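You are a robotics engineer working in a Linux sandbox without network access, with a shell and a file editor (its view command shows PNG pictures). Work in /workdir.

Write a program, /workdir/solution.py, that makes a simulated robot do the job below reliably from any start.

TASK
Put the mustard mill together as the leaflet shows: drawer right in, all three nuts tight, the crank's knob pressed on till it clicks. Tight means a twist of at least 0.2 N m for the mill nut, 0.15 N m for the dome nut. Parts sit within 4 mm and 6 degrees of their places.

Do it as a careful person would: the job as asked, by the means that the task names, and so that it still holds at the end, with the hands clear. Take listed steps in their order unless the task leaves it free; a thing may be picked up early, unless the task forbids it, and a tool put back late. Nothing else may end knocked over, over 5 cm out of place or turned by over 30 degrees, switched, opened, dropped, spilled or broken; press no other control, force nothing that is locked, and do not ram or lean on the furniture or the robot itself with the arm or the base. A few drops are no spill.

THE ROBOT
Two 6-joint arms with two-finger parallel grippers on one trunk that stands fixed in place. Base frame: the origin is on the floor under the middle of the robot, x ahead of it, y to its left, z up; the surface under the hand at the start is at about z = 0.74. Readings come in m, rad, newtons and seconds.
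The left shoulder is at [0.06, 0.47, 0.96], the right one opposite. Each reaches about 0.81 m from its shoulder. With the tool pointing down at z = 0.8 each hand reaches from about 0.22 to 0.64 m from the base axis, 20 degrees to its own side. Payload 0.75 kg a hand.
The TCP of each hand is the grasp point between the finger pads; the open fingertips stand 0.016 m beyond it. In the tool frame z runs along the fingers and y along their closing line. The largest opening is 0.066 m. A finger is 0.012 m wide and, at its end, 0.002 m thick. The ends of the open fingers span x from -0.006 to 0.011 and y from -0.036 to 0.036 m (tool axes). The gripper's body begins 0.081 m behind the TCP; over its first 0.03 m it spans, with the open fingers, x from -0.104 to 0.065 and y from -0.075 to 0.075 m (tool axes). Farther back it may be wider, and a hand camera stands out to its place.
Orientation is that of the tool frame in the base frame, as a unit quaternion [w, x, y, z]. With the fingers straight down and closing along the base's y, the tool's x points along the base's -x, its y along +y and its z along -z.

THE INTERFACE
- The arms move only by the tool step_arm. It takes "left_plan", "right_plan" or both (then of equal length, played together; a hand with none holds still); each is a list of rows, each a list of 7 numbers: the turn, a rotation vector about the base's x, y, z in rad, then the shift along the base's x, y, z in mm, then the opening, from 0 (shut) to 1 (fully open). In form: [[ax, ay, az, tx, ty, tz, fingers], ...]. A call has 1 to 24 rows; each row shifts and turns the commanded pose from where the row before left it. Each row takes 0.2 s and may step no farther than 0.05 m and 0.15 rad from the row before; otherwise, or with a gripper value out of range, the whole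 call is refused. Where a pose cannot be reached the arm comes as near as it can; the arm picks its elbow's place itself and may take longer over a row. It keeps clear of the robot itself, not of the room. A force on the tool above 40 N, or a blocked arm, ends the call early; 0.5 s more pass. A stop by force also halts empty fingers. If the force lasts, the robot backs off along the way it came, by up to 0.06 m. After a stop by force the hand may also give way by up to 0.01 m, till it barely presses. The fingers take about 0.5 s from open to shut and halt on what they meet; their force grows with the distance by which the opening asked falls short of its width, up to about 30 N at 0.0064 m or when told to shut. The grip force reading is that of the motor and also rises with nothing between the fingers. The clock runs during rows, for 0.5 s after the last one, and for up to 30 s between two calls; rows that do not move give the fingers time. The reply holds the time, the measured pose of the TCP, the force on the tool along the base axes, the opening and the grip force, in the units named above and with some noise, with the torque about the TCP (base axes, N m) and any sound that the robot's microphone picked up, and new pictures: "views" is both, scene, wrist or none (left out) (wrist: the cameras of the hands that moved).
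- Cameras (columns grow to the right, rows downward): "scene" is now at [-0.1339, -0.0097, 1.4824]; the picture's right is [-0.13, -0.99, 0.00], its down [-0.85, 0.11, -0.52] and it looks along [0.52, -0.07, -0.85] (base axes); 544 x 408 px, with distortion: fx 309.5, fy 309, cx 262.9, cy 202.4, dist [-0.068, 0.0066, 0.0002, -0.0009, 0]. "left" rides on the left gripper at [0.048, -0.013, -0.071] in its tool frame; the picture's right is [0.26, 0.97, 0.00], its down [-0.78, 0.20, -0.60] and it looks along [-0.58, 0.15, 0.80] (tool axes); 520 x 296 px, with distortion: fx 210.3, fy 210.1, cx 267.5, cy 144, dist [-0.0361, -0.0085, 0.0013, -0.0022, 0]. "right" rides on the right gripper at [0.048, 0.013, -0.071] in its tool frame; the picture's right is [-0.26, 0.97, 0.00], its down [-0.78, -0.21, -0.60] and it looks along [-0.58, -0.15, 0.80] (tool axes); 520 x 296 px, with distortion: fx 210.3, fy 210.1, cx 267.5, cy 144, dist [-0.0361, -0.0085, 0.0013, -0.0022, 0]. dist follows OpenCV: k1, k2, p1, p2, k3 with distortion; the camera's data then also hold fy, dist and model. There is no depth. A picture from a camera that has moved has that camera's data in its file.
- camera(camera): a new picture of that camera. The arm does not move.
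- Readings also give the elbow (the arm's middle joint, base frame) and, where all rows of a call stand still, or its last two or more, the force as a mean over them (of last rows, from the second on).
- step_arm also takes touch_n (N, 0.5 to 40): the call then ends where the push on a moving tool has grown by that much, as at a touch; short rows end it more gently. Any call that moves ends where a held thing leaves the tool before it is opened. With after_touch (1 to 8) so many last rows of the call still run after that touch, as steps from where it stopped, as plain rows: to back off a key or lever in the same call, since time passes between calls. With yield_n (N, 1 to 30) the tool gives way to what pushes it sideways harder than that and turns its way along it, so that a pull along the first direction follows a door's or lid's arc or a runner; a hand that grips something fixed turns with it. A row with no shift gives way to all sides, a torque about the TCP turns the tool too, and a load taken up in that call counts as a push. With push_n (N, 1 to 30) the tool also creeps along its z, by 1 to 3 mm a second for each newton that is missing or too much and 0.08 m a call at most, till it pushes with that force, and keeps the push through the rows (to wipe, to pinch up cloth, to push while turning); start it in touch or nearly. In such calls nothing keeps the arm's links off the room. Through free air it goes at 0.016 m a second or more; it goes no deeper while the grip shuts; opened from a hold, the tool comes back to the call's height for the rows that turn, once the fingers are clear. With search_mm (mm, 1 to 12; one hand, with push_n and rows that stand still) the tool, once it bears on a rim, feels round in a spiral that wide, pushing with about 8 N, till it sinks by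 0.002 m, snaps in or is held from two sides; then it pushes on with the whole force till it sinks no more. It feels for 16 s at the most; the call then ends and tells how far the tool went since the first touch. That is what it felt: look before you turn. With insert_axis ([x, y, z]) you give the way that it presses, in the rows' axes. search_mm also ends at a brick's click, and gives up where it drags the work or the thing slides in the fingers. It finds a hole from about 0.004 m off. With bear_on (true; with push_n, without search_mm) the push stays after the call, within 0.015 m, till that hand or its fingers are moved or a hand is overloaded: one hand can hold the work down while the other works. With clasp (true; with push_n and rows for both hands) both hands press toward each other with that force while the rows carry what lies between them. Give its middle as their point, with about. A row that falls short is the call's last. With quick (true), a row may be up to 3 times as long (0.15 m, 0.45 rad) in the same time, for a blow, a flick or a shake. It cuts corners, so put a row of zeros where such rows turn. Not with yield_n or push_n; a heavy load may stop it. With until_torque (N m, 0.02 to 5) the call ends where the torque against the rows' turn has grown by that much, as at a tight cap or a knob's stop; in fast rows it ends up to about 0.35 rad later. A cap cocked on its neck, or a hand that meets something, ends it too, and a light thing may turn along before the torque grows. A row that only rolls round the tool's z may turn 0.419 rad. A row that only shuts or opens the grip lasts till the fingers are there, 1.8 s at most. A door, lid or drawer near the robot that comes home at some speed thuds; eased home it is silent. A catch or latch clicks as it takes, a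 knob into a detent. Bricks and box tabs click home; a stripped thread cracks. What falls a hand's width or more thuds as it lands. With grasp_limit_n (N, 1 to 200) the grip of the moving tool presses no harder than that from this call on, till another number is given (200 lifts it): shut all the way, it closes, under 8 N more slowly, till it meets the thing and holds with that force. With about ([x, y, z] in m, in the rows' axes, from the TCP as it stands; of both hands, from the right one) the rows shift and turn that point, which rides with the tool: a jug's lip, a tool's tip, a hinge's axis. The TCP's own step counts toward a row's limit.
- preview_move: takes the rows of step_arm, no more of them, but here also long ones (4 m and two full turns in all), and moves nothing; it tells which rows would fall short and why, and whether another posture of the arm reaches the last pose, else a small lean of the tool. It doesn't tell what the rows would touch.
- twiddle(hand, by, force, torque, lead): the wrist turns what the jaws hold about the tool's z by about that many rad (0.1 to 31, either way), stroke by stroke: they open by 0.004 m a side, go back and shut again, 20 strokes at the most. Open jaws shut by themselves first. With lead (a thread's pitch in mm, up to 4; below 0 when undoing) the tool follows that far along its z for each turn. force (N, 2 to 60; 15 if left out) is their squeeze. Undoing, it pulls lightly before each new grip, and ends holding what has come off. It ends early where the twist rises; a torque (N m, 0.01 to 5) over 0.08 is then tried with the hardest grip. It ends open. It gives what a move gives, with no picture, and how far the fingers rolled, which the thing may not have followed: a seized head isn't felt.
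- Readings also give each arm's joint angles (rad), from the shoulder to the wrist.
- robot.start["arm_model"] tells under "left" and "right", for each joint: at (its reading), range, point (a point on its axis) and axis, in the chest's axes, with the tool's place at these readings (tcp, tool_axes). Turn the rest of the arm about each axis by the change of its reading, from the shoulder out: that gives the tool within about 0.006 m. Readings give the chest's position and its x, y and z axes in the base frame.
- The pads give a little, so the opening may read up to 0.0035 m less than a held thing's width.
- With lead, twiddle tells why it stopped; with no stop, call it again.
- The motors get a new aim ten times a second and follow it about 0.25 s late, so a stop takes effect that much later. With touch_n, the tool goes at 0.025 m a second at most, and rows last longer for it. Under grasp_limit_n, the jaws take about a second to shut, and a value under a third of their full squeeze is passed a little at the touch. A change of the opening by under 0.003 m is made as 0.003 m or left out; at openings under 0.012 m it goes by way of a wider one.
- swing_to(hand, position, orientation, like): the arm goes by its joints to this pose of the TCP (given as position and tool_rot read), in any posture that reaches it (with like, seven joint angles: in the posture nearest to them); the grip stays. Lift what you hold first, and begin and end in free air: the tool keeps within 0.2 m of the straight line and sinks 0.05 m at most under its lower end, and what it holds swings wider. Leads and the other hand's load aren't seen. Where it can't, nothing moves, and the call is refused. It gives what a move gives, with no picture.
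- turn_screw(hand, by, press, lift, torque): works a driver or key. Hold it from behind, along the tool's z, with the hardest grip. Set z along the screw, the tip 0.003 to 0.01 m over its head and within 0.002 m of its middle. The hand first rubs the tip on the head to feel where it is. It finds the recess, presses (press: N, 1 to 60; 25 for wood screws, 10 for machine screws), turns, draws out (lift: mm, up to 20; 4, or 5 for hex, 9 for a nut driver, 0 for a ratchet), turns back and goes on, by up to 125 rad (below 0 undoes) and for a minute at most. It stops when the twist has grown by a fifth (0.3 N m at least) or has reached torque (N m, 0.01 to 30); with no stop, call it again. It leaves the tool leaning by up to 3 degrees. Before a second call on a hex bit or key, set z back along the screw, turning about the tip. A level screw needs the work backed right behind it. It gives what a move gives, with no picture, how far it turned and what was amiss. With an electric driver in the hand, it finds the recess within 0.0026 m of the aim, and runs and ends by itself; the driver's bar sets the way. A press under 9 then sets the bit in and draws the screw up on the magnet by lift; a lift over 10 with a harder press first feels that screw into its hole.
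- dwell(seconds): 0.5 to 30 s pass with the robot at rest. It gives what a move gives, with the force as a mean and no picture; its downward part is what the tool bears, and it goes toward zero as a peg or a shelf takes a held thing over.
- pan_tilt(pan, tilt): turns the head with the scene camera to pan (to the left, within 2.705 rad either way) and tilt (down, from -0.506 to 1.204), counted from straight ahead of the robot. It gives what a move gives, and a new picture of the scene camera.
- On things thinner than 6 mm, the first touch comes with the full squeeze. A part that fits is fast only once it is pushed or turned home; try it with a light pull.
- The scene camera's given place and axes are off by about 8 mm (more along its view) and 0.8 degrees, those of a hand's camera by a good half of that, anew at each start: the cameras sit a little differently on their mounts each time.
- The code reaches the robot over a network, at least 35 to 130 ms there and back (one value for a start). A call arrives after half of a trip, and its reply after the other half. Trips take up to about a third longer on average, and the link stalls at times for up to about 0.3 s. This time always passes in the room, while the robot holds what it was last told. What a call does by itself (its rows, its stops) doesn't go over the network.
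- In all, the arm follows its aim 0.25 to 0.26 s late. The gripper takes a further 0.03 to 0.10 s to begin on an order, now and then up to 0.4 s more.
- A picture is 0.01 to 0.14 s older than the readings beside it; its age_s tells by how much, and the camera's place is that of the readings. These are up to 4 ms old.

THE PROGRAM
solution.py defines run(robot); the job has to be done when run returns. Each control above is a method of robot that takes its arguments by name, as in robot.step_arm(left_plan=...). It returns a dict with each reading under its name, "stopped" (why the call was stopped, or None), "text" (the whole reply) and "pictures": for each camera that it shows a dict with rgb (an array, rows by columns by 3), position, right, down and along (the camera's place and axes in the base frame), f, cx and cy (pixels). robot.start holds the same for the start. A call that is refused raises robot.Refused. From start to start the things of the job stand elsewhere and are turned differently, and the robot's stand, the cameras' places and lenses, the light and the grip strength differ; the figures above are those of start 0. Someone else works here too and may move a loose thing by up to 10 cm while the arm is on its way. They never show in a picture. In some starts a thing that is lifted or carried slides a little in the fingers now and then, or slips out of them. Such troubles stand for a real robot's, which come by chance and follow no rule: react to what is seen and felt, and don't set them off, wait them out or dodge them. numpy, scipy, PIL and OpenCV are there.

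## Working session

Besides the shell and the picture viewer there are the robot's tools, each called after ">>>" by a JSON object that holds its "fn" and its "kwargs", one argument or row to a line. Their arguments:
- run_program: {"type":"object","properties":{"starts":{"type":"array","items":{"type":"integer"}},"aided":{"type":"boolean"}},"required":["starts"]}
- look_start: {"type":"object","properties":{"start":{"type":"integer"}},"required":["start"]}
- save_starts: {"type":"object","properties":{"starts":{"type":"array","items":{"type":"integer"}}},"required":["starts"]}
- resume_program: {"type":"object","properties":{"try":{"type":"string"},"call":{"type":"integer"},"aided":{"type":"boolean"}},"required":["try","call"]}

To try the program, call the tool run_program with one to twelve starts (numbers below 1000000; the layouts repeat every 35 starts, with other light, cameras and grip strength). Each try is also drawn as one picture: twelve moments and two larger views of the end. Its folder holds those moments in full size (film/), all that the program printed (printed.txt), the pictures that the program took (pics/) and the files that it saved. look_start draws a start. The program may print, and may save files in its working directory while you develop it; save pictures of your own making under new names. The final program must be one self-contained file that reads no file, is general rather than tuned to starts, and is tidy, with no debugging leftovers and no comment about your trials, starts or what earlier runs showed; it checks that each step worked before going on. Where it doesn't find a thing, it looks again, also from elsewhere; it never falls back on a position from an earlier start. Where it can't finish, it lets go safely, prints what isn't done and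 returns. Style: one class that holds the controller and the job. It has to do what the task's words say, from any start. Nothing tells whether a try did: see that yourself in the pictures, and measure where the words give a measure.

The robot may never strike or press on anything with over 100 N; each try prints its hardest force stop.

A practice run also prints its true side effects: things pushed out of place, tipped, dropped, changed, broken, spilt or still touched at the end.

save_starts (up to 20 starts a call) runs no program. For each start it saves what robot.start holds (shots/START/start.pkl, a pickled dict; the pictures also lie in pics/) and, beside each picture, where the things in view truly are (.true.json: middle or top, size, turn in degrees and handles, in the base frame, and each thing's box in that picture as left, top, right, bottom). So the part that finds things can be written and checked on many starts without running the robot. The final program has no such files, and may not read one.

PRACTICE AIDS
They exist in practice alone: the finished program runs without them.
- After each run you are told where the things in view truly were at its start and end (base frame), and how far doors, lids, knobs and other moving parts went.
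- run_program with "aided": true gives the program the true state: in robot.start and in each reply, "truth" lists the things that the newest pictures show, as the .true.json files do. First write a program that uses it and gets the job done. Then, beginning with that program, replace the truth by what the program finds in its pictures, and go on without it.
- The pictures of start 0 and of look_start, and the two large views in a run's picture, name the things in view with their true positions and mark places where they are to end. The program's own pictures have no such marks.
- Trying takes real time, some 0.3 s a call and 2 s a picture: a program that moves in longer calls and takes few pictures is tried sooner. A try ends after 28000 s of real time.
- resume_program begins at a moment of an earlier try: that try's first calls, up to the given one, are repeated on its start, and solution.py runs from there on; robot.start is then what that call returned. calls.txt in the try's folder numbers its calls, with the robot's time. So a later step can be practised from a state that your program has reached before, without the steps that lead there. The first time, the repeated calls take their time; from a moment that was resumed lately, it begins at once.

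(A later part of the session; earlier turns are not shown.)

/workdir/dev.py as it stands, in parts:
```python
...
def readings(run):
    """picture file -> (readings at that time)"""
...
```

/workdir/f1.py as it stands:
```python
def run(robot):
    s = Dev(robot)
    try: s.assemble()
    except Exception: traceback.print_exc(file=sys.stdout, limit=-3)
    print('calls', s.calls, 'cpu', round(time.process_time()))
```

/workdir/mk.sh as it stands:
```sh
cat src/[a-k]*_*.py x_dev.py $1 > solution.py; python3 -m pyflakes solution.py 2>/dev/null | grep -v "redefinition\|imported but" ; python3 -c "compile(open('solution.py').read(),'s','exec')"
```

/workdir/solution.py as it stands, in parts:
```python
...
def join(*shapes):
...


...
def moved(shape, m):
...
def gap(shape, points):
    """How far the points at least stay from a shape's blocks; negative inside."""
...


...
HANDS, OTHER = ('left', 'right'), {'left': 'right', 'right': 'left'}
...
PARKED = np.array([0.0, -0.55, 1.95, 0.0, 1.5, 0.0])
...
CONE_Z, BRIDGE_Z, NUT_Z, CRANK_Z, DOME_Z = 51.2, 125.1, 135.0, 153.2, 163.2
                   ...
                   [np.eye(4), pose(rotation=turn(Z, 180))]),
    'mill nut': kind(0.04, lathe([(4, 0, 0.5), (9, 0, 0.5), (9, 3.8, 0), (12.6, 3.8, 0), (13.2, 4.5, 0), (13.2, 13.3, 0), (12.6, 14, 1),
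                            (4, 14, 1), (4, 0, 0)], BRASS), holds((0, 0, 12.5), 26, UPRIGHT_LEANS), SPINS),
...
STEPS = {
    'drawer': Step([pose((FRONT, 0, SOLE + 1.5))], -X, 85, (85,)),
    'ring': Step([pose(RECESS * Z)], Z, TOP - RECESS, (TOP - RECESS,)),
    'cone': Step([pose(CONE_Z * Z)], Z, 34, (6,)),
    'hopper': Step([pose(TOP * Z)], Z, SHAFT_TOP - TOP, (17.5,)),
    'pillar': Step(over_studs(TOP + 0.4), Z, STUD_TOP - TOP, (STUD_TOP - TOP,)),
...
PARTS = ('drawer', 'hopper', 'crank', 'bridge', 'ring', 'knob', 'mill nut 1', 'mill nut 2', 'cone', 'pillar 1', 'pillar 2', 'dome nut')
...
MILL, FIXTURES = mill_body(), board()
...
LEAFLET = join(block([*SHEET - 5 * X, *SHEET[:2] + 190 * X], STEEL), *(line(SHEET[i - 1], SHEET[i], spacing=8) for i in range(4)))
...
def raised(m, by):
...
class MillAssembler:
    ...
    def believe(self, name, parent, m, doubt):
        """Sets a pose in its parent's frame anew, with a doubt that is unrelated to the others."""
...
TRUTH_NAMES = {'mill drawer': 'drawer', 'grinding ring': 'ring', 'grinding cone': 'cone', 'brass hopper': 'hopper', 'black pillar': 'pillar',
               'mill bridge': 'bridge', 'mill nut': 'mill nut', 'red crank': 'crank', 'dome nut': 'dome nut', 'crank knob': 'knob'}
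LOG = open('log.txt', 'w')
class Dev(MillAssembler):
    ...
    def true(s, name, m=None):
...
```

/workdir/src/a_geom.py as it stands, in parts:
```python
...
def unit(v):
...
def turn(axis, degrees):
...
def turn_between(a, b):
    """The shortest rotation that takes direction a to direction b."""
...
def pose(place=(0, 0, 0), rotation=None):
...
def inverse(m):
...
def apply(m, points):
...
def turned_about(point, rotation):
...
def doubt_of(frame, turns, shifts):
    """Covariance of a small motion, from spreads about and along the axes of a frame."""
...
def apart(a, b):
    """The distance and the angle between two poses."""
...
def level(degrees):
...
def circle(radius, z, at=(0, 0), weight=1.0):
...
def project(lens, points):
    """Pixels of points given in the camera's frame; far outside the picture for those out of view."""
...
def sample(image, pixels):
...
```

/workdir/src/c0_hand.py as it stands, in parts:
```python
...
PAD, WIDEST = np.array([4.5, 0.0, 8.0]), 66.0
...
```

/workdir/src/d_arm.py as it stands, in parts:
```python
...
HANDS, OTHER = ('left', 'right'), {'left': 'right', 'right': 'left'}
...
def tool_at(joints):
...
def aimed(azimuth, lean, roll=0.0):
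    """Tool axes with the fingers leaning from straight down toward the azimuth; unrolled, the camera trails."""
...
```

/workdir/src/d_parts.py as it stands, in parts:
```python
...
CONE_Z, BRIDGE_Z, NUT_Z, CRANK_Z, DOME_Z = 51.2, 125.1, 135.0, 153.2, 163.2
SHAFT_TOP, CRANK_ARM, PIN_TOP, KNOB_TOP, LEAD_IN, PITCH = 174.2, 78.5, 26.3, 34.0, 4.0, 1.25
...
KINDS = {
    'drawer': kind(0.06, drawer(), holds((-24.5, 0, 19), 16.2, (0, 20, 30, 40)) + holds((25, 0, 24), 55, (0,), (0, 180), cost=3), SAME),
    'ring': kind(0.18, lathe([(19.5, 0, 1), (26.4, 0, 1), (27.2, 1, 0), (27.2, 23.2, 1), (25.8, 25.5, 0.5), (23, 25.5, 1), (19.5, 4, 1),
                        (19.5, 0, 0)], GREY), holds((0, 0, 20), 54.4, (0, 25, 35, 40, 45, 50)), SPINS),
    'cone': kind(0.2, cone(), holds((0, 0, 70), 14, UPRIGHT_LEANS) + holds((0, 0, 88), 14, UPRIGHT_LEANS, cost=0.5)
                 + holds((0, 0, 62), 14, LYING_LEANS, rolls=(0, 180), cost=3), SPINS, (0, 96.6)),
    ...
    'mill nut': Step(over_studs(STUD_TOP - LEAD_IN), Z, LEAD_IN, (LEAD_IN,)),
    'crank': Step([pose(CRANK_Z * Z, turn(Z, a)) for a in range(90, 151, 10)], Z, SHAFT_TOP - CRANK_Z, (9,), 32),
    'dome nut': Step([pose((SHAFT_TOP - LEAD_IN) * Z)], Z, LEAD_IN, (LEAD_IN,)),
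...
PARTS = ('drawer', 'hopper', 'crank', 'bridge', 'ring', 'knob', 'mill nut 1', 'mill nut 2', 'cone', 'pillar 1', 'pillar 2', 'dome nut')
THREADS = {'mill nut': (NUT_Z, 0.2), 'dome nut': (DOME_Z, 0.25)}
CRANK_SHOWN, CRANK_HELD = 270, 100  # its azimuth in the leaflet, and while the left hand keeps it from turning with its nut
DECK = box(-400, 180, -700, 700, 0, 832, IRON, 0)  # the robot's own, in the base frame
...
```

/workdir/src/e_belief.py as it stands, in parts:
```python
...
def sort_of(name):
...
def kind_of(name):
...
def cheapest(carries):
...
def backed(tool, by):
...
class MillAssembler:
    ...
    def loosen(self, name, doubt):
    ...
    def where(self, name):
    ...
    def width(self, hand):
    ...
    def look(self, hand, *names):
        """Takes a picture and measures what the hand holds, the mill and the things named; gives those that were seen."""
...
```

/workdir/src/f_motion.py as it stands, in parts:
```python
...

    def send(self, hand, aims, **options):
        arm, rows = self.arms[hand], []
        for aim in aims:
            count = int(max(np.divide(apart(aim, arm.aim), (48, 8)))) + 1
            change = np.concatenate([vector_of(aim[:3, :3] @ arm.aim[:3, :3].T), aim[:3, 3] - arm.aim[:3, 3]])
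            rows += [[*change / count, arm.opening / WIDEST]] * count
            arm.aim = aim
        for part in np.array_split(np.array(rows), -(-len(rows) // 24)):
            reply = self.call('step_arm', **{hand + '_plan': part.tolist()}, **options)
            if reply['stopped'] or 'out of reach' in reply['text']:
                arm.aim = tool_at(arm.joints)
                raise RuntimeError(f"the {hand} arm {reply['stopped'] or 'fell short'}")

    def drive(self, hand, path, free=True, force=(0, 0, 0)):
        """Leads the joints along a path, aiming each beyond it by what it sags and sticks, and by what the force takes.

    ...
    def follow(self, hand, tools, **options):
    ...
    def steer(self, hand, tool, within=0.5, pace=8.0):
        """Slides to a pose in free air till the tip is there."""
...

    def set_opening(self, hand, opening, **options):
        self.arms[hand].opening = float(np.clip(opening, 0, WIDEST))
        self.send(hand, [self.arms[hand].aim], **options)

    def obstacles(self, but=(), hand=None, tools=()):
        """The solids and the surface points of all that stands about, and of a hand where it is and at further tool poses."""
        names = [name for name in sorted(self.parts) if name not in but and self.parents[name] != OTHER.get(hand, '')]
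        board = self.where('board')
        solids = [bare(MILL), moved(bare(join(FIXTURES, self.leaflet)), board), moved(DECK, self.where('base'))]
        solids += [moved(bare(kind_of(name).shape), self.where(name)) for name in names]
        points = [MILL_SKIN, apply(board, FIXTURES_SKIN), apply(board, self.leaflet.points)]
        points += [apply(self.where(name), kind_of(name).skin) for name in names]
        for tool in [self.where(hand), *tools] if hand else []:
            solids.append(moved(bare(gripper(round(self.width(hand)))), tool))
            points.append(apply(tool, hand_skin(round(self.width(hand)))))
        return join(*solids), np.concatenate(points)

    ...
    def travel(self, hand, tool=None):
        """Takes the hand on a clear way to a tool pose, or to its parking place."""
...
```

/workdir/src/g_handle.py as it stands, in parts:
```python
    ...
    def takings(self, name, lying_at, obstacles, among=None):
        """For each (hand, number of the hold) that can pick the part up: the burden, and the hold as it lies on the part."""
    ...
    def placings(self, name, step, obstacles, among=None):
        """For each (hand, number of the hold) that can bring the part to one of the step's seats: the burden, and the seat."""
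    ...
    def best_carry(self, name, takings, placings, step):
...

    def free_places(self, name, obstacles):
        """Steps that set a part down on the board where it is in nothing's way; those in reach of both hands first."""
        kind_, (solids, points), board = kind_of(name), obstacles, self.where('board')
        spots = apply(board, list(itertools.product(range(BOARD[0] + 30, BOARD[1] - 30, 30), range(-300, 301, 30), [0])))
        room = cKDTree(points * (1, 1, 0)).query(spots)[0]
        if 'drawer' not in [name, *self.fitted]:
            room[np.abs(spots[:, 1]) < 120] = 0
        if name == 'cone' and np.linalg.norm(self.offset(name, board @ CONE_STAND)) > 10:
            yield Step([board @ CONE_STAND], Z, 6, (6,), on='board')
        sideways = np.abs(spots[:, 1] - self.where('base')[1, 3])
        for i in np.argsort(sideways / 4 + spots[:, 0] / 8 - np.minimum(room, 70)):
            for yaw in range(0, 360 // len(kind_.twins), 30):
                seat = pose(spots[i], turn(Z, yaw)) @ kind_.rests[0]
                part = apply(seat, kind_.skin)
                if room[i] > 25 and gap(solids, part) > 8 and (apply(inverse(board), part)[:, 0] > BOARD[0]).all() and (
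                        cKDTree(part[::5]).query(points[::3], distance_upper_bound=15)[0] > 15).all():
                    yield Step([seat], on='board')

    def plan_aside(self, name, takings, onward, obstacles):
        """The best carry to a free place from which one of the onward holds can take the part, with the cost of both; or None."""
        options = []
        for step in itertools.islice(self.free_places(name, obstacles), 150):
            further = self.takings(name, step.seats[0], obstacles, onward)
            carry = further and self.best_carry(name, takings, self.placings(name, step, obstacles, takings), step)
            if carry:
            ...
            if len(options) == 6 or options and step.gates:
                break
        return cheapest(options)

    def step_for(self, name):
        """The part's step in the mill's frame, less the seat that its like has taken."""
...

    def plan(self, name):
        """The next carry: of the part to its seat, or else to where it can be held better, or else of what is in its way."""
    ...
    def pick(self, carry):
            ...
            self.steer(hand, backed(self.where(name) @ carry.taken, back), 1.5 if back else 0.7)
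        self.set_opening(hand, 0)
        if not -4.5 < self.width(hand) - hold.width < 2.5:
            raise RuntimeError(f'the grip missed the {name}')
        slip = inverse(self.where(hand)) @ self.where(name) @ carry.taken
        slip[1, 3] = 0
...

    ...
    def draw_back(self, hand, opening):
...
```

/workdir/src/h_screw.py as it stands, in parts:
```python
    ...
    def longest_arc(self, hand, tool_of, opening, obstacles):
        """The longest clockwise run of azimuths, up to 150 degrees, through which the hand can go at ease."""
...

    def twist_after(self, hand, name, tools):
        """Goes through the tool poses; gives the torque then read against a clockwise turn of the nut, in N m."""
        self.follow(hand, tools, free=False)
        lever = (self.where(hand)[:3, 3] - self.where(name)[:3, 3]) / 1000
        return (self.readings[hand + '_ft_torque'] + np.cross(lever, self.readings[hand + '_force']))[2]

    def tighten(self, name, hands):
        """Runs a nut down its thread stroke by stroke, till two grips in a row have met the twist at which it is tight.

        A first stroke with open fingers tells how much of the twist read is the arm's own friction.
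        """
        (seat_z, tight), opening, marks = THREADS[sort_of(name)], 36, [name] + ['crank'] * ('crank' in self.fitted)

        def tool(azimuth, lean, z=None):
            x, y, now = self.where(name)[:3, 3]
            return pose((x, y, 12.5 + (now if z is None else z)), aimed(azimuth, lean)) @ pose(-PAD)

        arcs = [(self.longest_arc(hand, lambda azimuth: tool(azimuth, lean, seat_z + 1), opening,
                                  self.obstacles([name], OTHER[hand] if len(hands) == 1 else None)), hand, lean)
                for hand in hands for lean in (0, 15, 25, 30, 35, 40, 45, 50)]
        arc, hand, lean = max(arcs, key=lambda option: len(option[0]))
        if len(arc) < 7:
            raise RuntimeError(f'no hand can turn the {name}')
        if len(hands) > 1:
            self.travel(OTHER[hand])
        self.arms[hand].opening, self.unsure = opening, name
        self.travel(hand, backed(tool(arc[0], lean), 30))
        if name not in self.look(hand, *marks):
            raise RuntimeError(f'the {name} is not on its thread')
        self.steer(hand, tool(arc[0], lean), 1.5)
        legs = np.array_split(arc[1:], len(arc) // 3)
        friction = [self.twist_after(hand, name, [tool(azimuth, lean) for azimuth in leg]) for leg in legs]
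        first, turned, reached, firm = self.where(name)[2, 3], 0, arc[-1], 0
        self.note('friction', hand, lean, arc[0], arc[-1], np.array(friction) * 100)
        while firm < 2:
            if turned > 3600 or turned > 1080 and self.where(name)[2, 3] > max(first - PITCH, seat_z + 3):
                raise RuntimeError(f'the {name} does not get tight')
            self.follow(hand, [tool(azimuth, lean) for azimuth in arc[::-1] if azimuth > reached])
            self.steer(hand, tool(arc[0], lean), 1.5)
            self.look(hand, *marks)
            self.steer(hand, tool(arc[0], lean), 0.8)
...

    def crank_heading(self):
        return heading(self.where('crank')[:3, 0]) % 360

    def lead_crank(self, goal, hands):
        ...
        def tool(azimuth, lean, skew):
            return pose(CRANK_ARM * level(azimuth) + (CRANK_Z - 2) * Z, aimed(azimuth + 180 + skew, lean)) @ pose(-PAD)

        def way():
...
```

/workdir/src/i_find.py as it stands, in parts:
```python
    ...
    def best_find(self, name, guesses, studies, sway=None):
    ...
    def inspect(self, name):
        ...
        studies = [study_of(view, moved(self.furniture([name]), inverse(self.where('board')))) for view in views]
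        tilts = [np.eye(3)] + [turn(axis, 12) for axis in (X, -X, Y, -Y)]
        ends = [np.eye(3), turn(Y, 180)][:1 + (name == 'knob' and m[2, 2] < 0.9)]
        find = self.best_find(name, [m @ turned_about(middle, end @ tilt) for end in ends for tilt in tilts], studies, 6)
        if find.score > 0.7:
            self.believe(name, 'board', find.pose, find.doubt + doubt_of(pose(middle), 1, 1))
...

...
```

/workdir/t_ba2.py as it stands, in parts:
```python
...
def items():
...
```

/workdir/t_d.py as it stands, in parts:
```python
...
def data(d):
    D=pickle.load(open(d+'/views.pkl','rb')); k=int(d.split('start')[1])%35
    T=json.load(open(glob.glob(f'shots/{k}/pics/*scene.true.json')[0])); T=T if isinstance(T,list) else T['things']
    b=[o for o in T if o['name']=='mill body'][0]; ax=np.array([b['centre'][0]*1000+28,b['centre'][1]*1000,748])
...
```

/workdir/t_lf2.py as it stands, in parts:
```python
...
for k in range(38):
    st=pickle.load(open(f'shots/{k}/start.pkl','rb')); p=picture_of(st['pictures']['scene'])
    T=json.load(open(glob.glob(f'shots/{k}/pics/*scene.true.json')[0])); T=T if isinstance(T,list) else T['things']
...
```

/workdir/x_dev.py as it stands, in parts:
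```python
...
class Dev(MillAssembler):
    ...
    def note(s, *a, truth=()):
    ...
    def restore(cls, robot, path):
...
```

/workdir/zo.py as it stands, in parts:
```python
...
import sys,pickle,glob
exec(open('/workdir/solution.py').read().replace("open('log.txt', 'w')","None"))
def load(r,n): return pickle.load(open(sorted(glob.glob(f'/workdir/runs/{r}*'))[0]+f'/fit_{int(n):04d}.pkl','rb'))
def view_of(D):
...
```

```bash
cd /workdir && python3 - <<'EOF'
def sub(path, old, new, count=1):
    s = open(path).read(); assert s.count(old) >= 1, (path, old); open(path, 'w').write(s.replace(old, new, count))
def cut(path, a, b, new):
    s = open(path).read(); i = s.index(a); j = s.index(b, i); open(path, 'w').write(s[:i] + new + s[j:])
p='src/f_motion.py'
sub(p,'''                arm.aim = tool_at(arm.joints)
                raise RuntimeError(f"the {hand} arm {reply['stopped'] or 'fell short'}")
''','''                arm.aim = tool_at(arm.joints)
                if not arm.load and 'left the tool' in reply['text']:
                    return  # the fingers slid round a tight nut
                raise RuntimeError(f"the {hand} arm stopped in {reply['stopped'] or 'reaching'}")
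''')
cut(p,"    def set_opening(","    def obstacles(",'''    def set_opening(self, hand, opening):
        """Sets the fingers, and waits till they are there or have shut on something."""
        arm = self.arms[hand]
        arm.opening = float(np.clip(opening, 0, WIDEST))
        for _ in range(3):
            self.send(hand, [arm.aim])
            wider = self.width(hand) - arm.opening
            if abs(wider) < 2.5 or wider > 0 and self.readings[hand + '_gripper_force'] > 15:
                return

    def grip(self, hand, name, width):
        self.set_opening(hand, 0)
        if not -4.5 < self.width(hand) - width < 2.5:
            raise RuntimeError(f'the grip missed the {name}')

''')
sub(p,"def send(self, hand, aims, **options):","def send(self, hand, aims):")
sub(p,"part.tolist()}, **options)","part.tolist()})")
p='src/g_handle.py'
sub(p,'''        self.set_opening(hand, 0)
        if not -4.5 < self.width(hand) - hold.width < 2.5:
            raise RuntimeError(f'the grip missed the {name}')
''','''        self.grip(hand, name, hold.width)
''')
sub(p,"def free_places(self, name, obstacles):","def free_places(self, name, rest, obstacles):")
sub(p,"if name == 'cone' and np.linalg","if name == 'cone' and rest[2, 2] > 0.9 and np.linalg")
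sub(p,'''            for yaw in range(0, 360 // len(kind_.twins), 30):
                seat = pose(spots[i], turn(Z, yaw)) @ kind_.rests[0]''','''            for yaw in range(0, 360 // len(kind_.twins), 30) if rest[2, 2] > 0.9 else range(0, 360, 45):
                seat = pose(spots[i], turn(Z, yaw)) @ rest''')
cut(p,"        options = []\n        for step in itertools.islice(self.free_places","    def step_for(",'''        for rest in kind_of(name).rests[:1 if self.where(name)[2, 2] > 0.9 else 2]:
            options = []
            for step in itertools.islice(self.free_places(name, rest, obstacles), 150):
                further = self.takings(name, step.seats[0], obstacles, onward)
                carry = further and self.best_carry(name, takings, self.placings(name, step, obstacles, takings), step)
                if carry:
                    options.append(carry._replace(cost=carry.cost + min(cost + onward[key][0] for key, (cost, _) in further.items())))
                if len(options) == 6 or options and step.gates:
                    break
            if options:
                return cheapest(options)
        return None

''')
p='src/h_screw.py'
cut(p,"    def twist_after(","    def crank_heading(",'''    def twist_after(self, hand, name, tools):
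        """Goes through the tool poses; gives the torque then read against a clockwise turn of the nut, in N m."""
        self.follow(hand, tools, free=False)
        lever = (self.where(hand)[:3, 3] - self.where(name)[:3, 3]) / 1000
        return (self.readings[hand + '_ft_torque'] + np.cross(lever, self.readings[hand + '_force']))[2]

    def tighten(self, name, hands):
        """Runs a nut down its thread stroke by stroke, till three grips in a row have met the twist at which it is tight.

        A first stroke with open fingers tells how much of the twist read is the arm's own friction.
        """
        (seat_z, tight), opening, marks = THREADS[sort_of(name)], 36, [name] + ['crank'] * ('crank' in self.fitted)

        def tool(azimuth, lean, z=None):
            x, y, now = self.where(name)[:3, 3]
            return pose((x, y, 12.5 + (now if z is None else z)), aimed(azimuth, lean)) @ pose(-PAD)

        arcs = [(self.longest_arc(hand, lambda azimuth: tool(azimuth, lean, seat_z + 1), opening,
                                  self.obstacles([name], OTHER[hand] if len(hands) == 1 else None)), hand, lean)
                for hand in hands for lean in (0, 15, 25, 30, 35, 40, 45, 50)]
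        arc, hand, lean = max(arcs, key=lambda option: len(option[0]))
        if len(arc) < 7:
            raise RuntimeError(f'no hand can turn the {name}')
        if len(hands) > 1:
            self.travel(OTHER[hand])
        self.arms[hand].opening, self.unsure = opening, name
        self.travel(hand, backed(tool(arc[0], lean), 30))
        if name not in self.look(hand, *marks):
            raise RuntimeError(f'the {name} is not on its thread')
        self.steer(hand, tool(arc[0], lean), 1.5)
        friction = np.median([self.twist_after(hand, name, [tool(azimuth, lean) for azimuth in leg]) for leg in np.array_split(arc[1:], 5)])
        first, turned, reached, firm = self.where(name)[2, 3], 0, arc[-1], 0
        self.note('friction', hand, lean, arc[0], arc[-1], friction)
        while firm < 3:
            if turned > 3600 or turned > 1080 and self.where(name)[2, 3] > max(first - PITCH, seat_z + 3):
                raise RuntimeError(f'the {name} does not get tight')
            way_back = np.linspace(reached, arc[0], int((arc[0] - reached) / 7) + 2)
            self.follow(hand, [tool(azimuth, lean) for azimuth in way_back[1:]])
            self.look(hand, *marks)
            self.steer(hand, tool(arc[0], lean), 1.0)
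            self.grip(hand, name, 26)
            top, twists = self.where(name)[2, 3], []
            for leg in np.array_split(arc[1:], len(arc) // 2 if firm or top < seat_z + 1 else 1):
                twist = self.twist_after(hand, name, [tool(azimuth, lean, top - (1.5 if turned < 400 else 0.5)) for azimuth in leg])
                met, reached = twist - friction > tight or self.readings['stopped'], leg[-1]
                twists.append(twist - friction)
                if met:
                    break
            self.note('STROKE', turned, f'gap {top - seat_z:.2f}', (np.array(twists) * 100).round().astype(int), self.readings['stopped'] or '', truth=marks)
            if self.readings['stopped']:
                reached = arc[np.argmin([apart(tool(azimuth, lean), self.where(hand))[1] for azimuth in arc])]
            turned, firm = turned + arc[0] - reached, firm + 1 if met and top < seat_z + 2.5 else 0
            self.set_opening(hand, opening)
            self.poses[name][2, 3] = max(top - PITCH * (arc[0] - reached) / 360, seat_z)
            self.loosen(name, doubt_of(np.eye(4), 0, (0.03, 0.03, 0.25)))
            self.look(hand, *marks)
        self.draw_back(hand, opening)
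        self.unsure = None

''')
sub(p,'''            return pose(CRANK_ARM * level(azimuth) + (CRANK_Z - 2) * Z, aimed(azimuth + 180 + skew, lean)) @ pose(-PAD)
''','''            end = CRANK_ARM * level(azimuth) + (CRANK_Z + (4 if 'dome nut' in self.done else -1)) * Z
            return backed(pose(end, aimed(azimuth + 180 + skew, lean)) @ pose(-PAD), -5)
''')
sub('src/d_parts.py',"CRANK_SHOWN, CRANK_HELD = 270, 100","CRANK_SHOWN, CRANK_HELD = 270, 116")
sub('src/d_parts.py',"'dome nut': (DOME_Z, 0.25)}","'dome nut': (DOME_Z + 1, 0.22)}")
sub('src/d_parts.py',"for a in range(90, 151, 10)]","for a in range(110, 151, 10)]")
p='src/d_search.py'
open(p,'a').write('''

def hole_shown(m, views):
    """How much the views speak for, or against, a dark hole in the foot of a knob at this pose."""
    total = 0.0
    for view in views:
        seen, picture = inverse(view.camera) @ m, view.picture
        middle, rim = (sample(picture.tone[..., 0], project(picture.lens, apply(seen, circle(r, 0).points))) for r in (2, 8.5))
        total += max(unit(seen[:3, 3]) @ seen[:3, 2] - 0.25, 0) * (np.median(rim) - np.percentile(middle, 30) - 0.3)
    return total
''')
p='src/i_find.py'
cut(p,"        tilts = [np.eye(3)]","        if find.score > 0.7:",'''        flat = m @ turned_about(middle, turn_between(Z, m[2, :3])) if m[2, 2] > 0.8 else m
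        guesses = [m, flat] + [flat @ turned_about(middle, turn(axis, 15)) for axis in (X, -X, Y, -Y)]
        finds = [self.best_find(name, guesses, studies, 6)]
        if name == 'knob' and m[2, 2] < 0.8:
            finds.append(self.best_find(name, [finds[0].pose @ turned_about(middle, turn(Y, 180))], studies, 6))
            self.note('HOLE', [(f.score, hole_shown(f.pose, views)) for f in finds])
            finds.sort(key=lambda find: -find.score - 3 * hole_shown(find.pose, views))
        find = self.best_find(name, [finds[0].pose], studies, 3)
''')
EOF
sh mk.sh f1.py; cat > t_i2.py <<'EOF'
import sys; sys.argv[0]='x'; exec(open('/workdir/zo.py').read())
for r,ns,after in (('036_start8',(69,71),75),('036_start3',(64,66),70)):
    vs=[view_of(load(r,n)) for n in ns]; D=load(r,after); m=inverse(D['board'])@D['parts']['knob']
    print(r,hole_shown(m,vs),hole_shown(m@turned_about((0,0,17),turn(Y,180)),vs))
LOG=sys.stdout
class R: start={}
import pickle
d=pickle.load(open('runs/036_start8/ck_found2391.pkl','rb')); s=Dev.restore(R,'runs/036_start8/ck_found2391.pkl')
print(s.where('knob')[:3,3],s.where('knob')[:3,2]*10)
ob=s.obstacles(['knob']); print('takings',{k:round(v[0],1) for k,v in s.takings('knob',s.where('knob'),ob).items()},'placings',{k:round(v[0],1) for k,v in s.placings('knob',s.step_for('knob'),ob).items()})
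t=time.time(); c=s.plan('knob'); print(c and (c.cost,c.hand,c.number,c.seat[:3,3],c.step.on),time.time()-t)
EOF
python3 t_i2.py
```

```text
036_start8 0.0 0.13863558208865764
036_start3 0.0 -0.05463681500987385
[-51.  -99.5  12.6] [-8.9 -4.5 -0.1]
takings {} placings {('left', 7): np.float64(3.0), ('left', 8): np.float64(2.3), ('left', 9): np.float64(2.4), ('left', 10): np.float64(2.3), ('left', 12): np.float64(2.8), ('right', 2): np.float64(1.0), ('right', 3): np.float64(0.5), ('right', 4): np.float64(0.5), ('right', 5): np.float64(0.7), ('right', 6): np.float64(0.7), ('right', 7): np.float64(0.8), ('right', 8): np.float64(0.7), ('right', 9): np.float64(0.8), ('right', 10): np.float64(0.9), ('right', 11): np.float64(0.4), ('right', 12): np.float64(0.7), ('right', 13): np.float64(0.3), ('right', 14): np.float64(2.2)}
None 1.5957777500152588
```

```bash
cd /workdir && cat > t_plan.py <<'EOF'
import sys,pickle,time,glob,json
exec(open('/workdir/solution.py').read().replace("open('log.txt', 'w')","open('/dev/null','w')"))
class R: pass
def setup(k):
    r=R(); r.start=pickle.load(open(f'shots/{k}/start.pkl','rb'))
    T=json.load(open(glob.glob(f'shots/{k}/pics/*scene.true.json')[0])); T=T if isinstance(T,list) else T['things']
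    r.start['truth']=T; s=Dev(r); s.believe('base','board',pose(-s.axis),np.eye(6))
    for o in T:
        c=np.array(o['centre'])*1000-s.axis
        if 'leaflet' in o['name']: s.leaflet=moved(LEAFLET,pose(c*(1,1,0),turn(Z,o['yaw']+90)))
        if o['name'] not in TRUTH_NAMES: continue
        name=TRUTH_NAMES[o['name']]
        if name in ('pillar','mill nut'): name+=' 2' if name+' 1' in s.parts else ' 1'
        Rm=turn(Z,o['yaw']+(90 if name in ('drawer','bridge') else 0)); opts=[Rm]; K=kind_of(name)
        if o['tilt']>30: opts=[Rm@turn(X,o['tilt'])]
        elif o['tilt']: opts=[Rm@turn(a,g*o['tilt']) for a in (Y,X) for g in (-1,1)]
        gs=[pose(c,q)@pose(-K.middle) for q in opts]
        s.parts.add(name); s.believe(name,'board',max(gs,key=lambda g:min(apply(g,K.skin)[:,2].min(),gap(FIXTURES,apply(g,K.skin)))),np.eye(6))
    for h in HANDS: s.arms[h].joints=PARKED.copy(); s.poses[h+' joints']=tool_at(PARKED)
    return s
if sys.argv[0].endswith('t_plan.py'):
  for k in map(int,sys.argv[1:]):
    s=setup(k); out=[]; t0=time.time()
    for sort in STEPS:
        for i in range(7):
            names=[n for n in PARTS if sort_of(n)==sort and n not in s.fitted and n in s.parts]
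            if not names: break
            c=cheapest(s.plan(n) for n in names)
            if not c: out.append(sort+':NONE'); name=names[0]; m=s.step_for(name).seats[0]; fin=True
            else:
                name,m,fin=c.name,c.seat,c.step.on!='board'
                out.append(f'{name[:2]}:{c.hand[0]}{c.cost:.0f}'+('' if fin else f'>({m[0,3]:.0f},{m[1,3]:.0f})'))
            if fin and sort=='mill nut': m=raised(m,NUT_Z-m[2,3])
            s.believe(name,None,m,np.eye(6))
            if fin: s.fitted.append(name)
        if sort=='dome nut': s.believe('crank',None,pose(CRANK_Z*Z,turn(Z,270)),np.eye(6))
    print(k,s.axis[:2].astype(int),' '.join(out),f'{time.time()-t0:.0f}s',flush=True)
EOF
(OMP_NUM_THREADS=1 python3 t_plan.py $(seq 0 2 34) > p1.txt 2>&1 &); OMP_NUM_THREADS=1 timeout 560 python3 t_plan.py $(seq 1 2 33) > p2.txt 2>&1; sleep 15; sort -n p1.txt p2.txt
```

```text
0 [510 -67] co:r21>(-60,-150) dr:r1 ri:r3 co:r1 ho:l2 pi:r2 pi:r8>(-195,60) pi:l3 br:l8 mi:r3 mi:r3 cr:l7 do:r3 kn:r2 10s
1 [560 -17] co:r22>(-60,-150) dr:l3 ri:r4 co:r1 ho:l2 pi:r3 pi:r5>(-195,60) pi:l4 br:l11>(-195,120) br:r8 mi:r3 mi:r6 crank:NONE do:r4 kn:r2 7s
2 [ 510 -117] dr:r1 ri:r3 co:r0 ho:r2 pi:r2 pi:r5>(-195,120) pi:l4 br:l8>(-195,150) br:r5 mi:r3 mi:r3 cr:l11>(-195,112) cr:r7 do:r3 kn:r2 10s
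3 [510 -67] dr:l3>(-188,106) dr:r1 ri:r3 co:r1 ho:l2 pi:r2 pi:r4>(-195,60) pi:l3 br:l8 mi:r3 mi:r3 cr:l14>(-195,52) cr:l6 do:r3 kn:r2 9s
4 [560 -17] co:r22>(-60,-150) dr:l3 ri:r4 co:r1 ho:l2 pi:r3 pi:r4>(-195,60) pi:l4 br:l11>(-195,120) br:r8 mi:r3 mi:r5 cr:l5 do:r4 kn:r2 8s
5 [560 -17] dr:r2 ri:r4 co:r1 ho:l2 pi:r3 pi:r5>(-195,60) pi:l4 br:l11>(-195,120) br:r8 mi:r3 mi:r6 cr:l5 do:r4 kn:r2 7s
6 [ 460 -117] co:r21>(-60,-150) dr:r1 ri:r3 co:r0 ho:r2 pi:r2 pi:r9>(-195,150) pi:l3 br:l7 mi:r2 mi:r3 cr:l4 do:r3 kn:r2 12s
7 [510 -17] ri:r25>(-195,-120) dr:l3 ri:r4 co:r1 ho:l1 pi:r2 pi:r3>(-195,30) pi:l2 br:l3 mi:r3 mi:r4 cr:l6 do:r4 kn:r2 12s
8 [560 -17] dr:l3 ri:r4 co:r1 ho:l1 pi:r3 pi:r5>(-195,60) pi:l4 br:l11>(-195,120) br:r8 mi:r3 mi:r6 cr:l5 do:r4 kn:r2 7s
9 [560 -17] dr:l3 ri:r4 co:r1 ho:l2 pi:r3 pi:r6>(-195,60) pi:l4 br:l11>(-195,120) br:r8 mi:r3 mi:r6 cr:l7 do:r4 kn:r3 7s
10 [560 -17] ri:r25>(-195,-150) dr:l3 ri:r4 co:r1 ho:l2 pi:r3 pi:r4>(-195,60) pi:l4 br:l11>(-195,120) br:r8 mi:r3 mi:r5 cr:l10>(-195,52) cr:l6 do:r4 kn:r2 10s
11 [ 510 -117] ri:l27>(-15,150) dr:l2>(-192,120) dr:r1 ri:r5 co:r1 ho:l1>(-135,150) ho:r1 pi:r2 pi:r5>(-195,120) pi:l4 br:l8>(-195,150) br:r5 mi:r3 mi:r3 cr:l11>(-195,112) cr:r7 do:r3 kn:r2 13s
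12 [ 510 -117] dr:r4 ri:r3 co:r0 ho:l1>(-135,150) ho:r1 pi:r2 pi:r4>(-195,120) pi:l4 br:l8>(-195,150) br:r5 mi:r3 mi:r3 cr:l12>(-195,112) cr:r7 do:r3 kn:r2 12s
13 [510 -67] dr:r3 ri:r3 co:r1 ho:l2 pi:r2 pi:r4>(-195,60) pi:l3 br:l8 mi:r3 mi:r3 cr:l3 do:r3 kn:r2 9s
14 [560 -17] dr:l3>(-188,106) dr:r2 ri:r4 co:r1 ho:l1 pi:r3 pi:r4>(-195,60) pi:l4 br:l11>(-195,120) br:r8 mi:r3 mi:r5 cr:l6 do:r4 kn:r4 8s
15 [560 -17] co:r22>(-60,-150) dr:l3>(-188,106) dr:r2 ri:r4 co:r1 ho:l1 pi:r3 pi:r4>(-195,60) pi:l4 br:l11>(-195,120) br:r8 mi:r3 mi:r5 cr:l5 do:r4 kn:r4 9s
16 [ 510 -167] dr:l2>(-192,180) dr:r1 ri:r3 co:r0 ho:l1>(-135,150) ho:r1 pi:r2 pi:r5>(-195,180) pi:l5 br:l8>(-195,180) br:r5 mi:r2 mi:r3 cr:l12>(-195,142) cr:r3 do:r3 kn:r2 13s
17 [560 -17] dr:l2 ri:r5 co:r1 ho:l2 pi:r3 pi:r4>(-195,60) pi:l4 br:l11>(-195,120) br:r8 mi:r3 mi:r5 crank:NONE do:r4 kn:r2 8s
18 [560 -17] dr:l3 ri:r4 co:r1 ho:l1 pi:r3 pi:r5>(-195,60) pi:l4 br:l11>(-195,120) br:r8 mi:r3 mi:r5 cr:l6 do:r4 kn:r2 8s
19 [560 -17] dr:l4 ri:r4 co:r1 ho:l2 pi:r3 pi:r4>(-195,60) pi:l4 br:l11>(-195,120) br:r8 mi:r3 mi:r6 cr:l12>(-195,22) cr:l6 do:r4 kn:r2 8s
20 [ 410 -167] ri:r25>(-135,-150) dr:r3 ri:r4 co:r0 ho:r1 pi:r2 pi:r2 br:r3 mi:r2 mi:r2 cr:r4 do:r2 kn:r3 15s
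21 [560 -17] ri:r25>(-195,-150) dr:l3>(-188,106) dr:r2 ri:r4 co:r1 ho:l1 pi:r3 pillar:NONE br:l11>(-195,120) br:r8 mi:r3 mi:r6 cr:l13>(-195,52) cr:l6 do:r4 kn:r3 17s
22 [560 -17] dr:l3 ri:r4 co:r1 ho:l2 pi:r3 pi:r5>(-195,60) pi:l4 br:l11>(-195,120) br:r8 mi:r3 mi:r6 cr:l14>(-195,82) cr:l6 do:r4 kn:r2 8s
23 [560 -17] co:r22>(-60,-150) dr:l3 ri:r4 co:r1 ho:l1 pi:r3 pi:r5>(-195,60) pi:l4 br:l11>(-195,120) br:r8 mi:r3 mi:r5 cr:l3 do:r4 kn:r4 9s
24 [510 -67] co:r21>(-60,-150) dr:l2>(-188,106) dr:r1 ri:r3 co:r1 ho:l2 pi:r2 pi:r4>(-195,60) pi:l3 br:l8 mi:r3 mi:r5 cr:l7 do:r3 kn:r2 12s
25 [560 -17] dr:l3 ri:r4 co:r1 ho:l2 pi:r3 pi:r5>(-195,60) pi:l4 br:l11>(-195,120) br:r8 mi:r3 mi:r5 cr:l9 do:r4 kn:r2 9s
26 [560 -67] dr:l2>(-188,106) dr:r1 ri:r4 co:r1 ho:l1>(-165,60) ho:r1 pi:r3 pi:r5>(-195,120) pi:l4 br:l9>(-195,150) br:r6 mi:r3 mi:r4 crank:NONE do:r4 kn:r4 10s
27 [560 -17] ri:r25>(-195,-150) co:r22>(-60,-150) dr:r3 ri:r4 co:r1 ho:l2 pi:r3 pi:r4>(-195,60) pi:l4 br:l11>(-195,120) br:r8 mi:r3 mi:r5 cr:l5 do:r4 kn:r2 12s
28 [560 -17] ri:r25>(-195,-150) co:r22>(-60,-150) dr:l3 ri:r4 co:r1 ho:l2 pi:r3 pi:r4>(-195,60) pi:l4 br:l11>(-195,120) br:r8 mi:r3 mi:r6 cr:l5 do:r4 kn:r2 10s
29 [560 -67] dr:l3>(-188,106) dr:r1 ri:r3 co:r1 ho:l1>(-165,60) ho:r1 pi:r3 pi:r5>(-195,120) pi:l4 br:l9>(-195,150) br:r6 mi:r3 mi:r4 crank:NONE do:r4 kn:r1 9s
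30 [560 -17] ri:r25>(-195,-180) co:r22>(-60,-150) dr:l3 ri:r4 co:r1 ho:l2 pi:r4 pi:r5>(-195,60) pi:l4 br:l11>(-195,120) br:r8 mi:r3 mi:r5 cr:l11>(-195,52) cr:l6 do:r4 kn:r2 12s
31 [ 510 -167] dr:r2 ri:r4 co:r0 ho:r1 pi:r2 pi:r5>(-195,180) pi:l5 br:l8>(-195,180) br:r5 mi:r2 mi:r3 cr:l9>(-195,142) cr:r3 do:r3 kn:r3 11s
32 [460 -17] dr:l5 ri:r4 co:r1 ho:l1 pi:r2 pi:r2>(-195,0) pi:l2 br:l2 mi:r3 mi:r3 crank:NONE do:r3 kn:r2 12s
33 [560 -17] ri:r25>(-195,-180) dr:l2 ri:r4 co:r1 ho:l1 pi:r3 pi:r6>(-195,60) pi:l4 br:l11>(-195,120) br:r8 mi:r3 mi:r5 cr:l12>(-195,82) cr:l6 do:r4 kn:r2 11s
```

```bash
cd /workdir && cat > t_q.py <<'EOF'
import sys; a0=sys.argv[0]; sys.argv[0]='x'; exec(open('/workdir/t_plan.py').read())
def upto(k,last):
    s=setup(k)
    for sort in STEPS:
        if sort==last: return s
        for n in PARTS:
            if sort_of(n)==sort:
                m=s.step_for(n).seats[0]
                if sort=='mill nut': m=raised(m,NUT_Z-m[2,3])
                s.believe(n,None,m,np.eye(6)); s.fitted.append(n)
if a0.endswith('t_q.py'):
  for k in (1,17,26,29,32):
    s=upto(k,'crank'); m=s.where('crank'); ob=s.obstacles(['crank'])
    print(k,apply(m,KINDS['crank'].middle),Rotation.from_matrix(m[:3,:3]).as_euler('ZYX',degrees=True),'take',{(k[0][0],k[1]):round(float(v[0]),1) for k,v in s.takings('crank',m,ob).items()},'place',{(k[0][0],k[1]):round(float(v[0]),1) for k,v in s.placings('crank',s.step_for('crank'),ob).items()})
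  s=upto(21,'pillar'); print(s.where('pillar 1')[:3,3],s.where('pillar 2')[:3,3],s.leaflet.points.min(0),s.leaflet.points.max(0))
  for n in ('pillar 1','pillar 2'): print({(k[0][0],k[1]):round(float(v[0]),1) for k,v in s.takings(n,s.where(n),s.obstacles([n])).items()})
EOF
python3 t_q.py; sort -n p1.txt | tail -1
```

```text
1 [-146.  235.   13.] [-152.    0.    0.] take {} place {('l', 9): 1.5}
17 [-150.  338.   13.] [52.  0.  0.] take {} place {('l', 9): 1.5}
26 [-130.  342.   13.] [170.   0.   0.] take {('l', 0): 3.8, ('l', 1): 3.0, ('l', 2): 4.7, ('l', 3): 4.2, ('l', 4): 5.1, ('l', 5): 5.2, ('l', 6): 5.7, ('l', 9): 5.2} place {}
29 [-193.  332.   13.] [-111.    0.    0.] take {('l', 0): 2.4, ('l', 1): 2.5, ('l', 2): 3.3, ('l', 3): 3.3, ('l', 4): 3.7, ('l', 5): 3.7, ('l', 6): 3.9, ('l', 7): 3.9, ('l', 8): 3.8, ('l', 9): 3.8} place {}
32 [-136.  294.   18.] [-146.    0.    9.] take {} place {('l', 3): 1.9, ('l', 5): 0.7, ('l', 7): 0.5, ('l', 9): 0.8}
34 [560 -17] dr:l6>(-165,93) dr:r2 ri:r4 co:r1 ho:l2 pi:r3 pi:r4>(-195,60) pi:l4 br:l11>(-195,120) br:r8 mi:r3 mi:r6 cr:l5 do:r4 kn:r2 8sTraceback (most recent call last):
  File "/workdir/t_q.py", line 15, in <module>
    s=upto(21,'pillar'); print(s.where('pillar 1')[:3,3],s.where('pillar 2')[:3,3],s.leaflet.points.min(0),s.leaflet.points.max(0))
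                                                                                   ~~~~~~~~~~~~~~~~~~~~^^^
    return umr_minimum(a, axis, None, out, keepdims, initial, where)
ValueError: zero-size array to reduction operation minimum which has no identity
```

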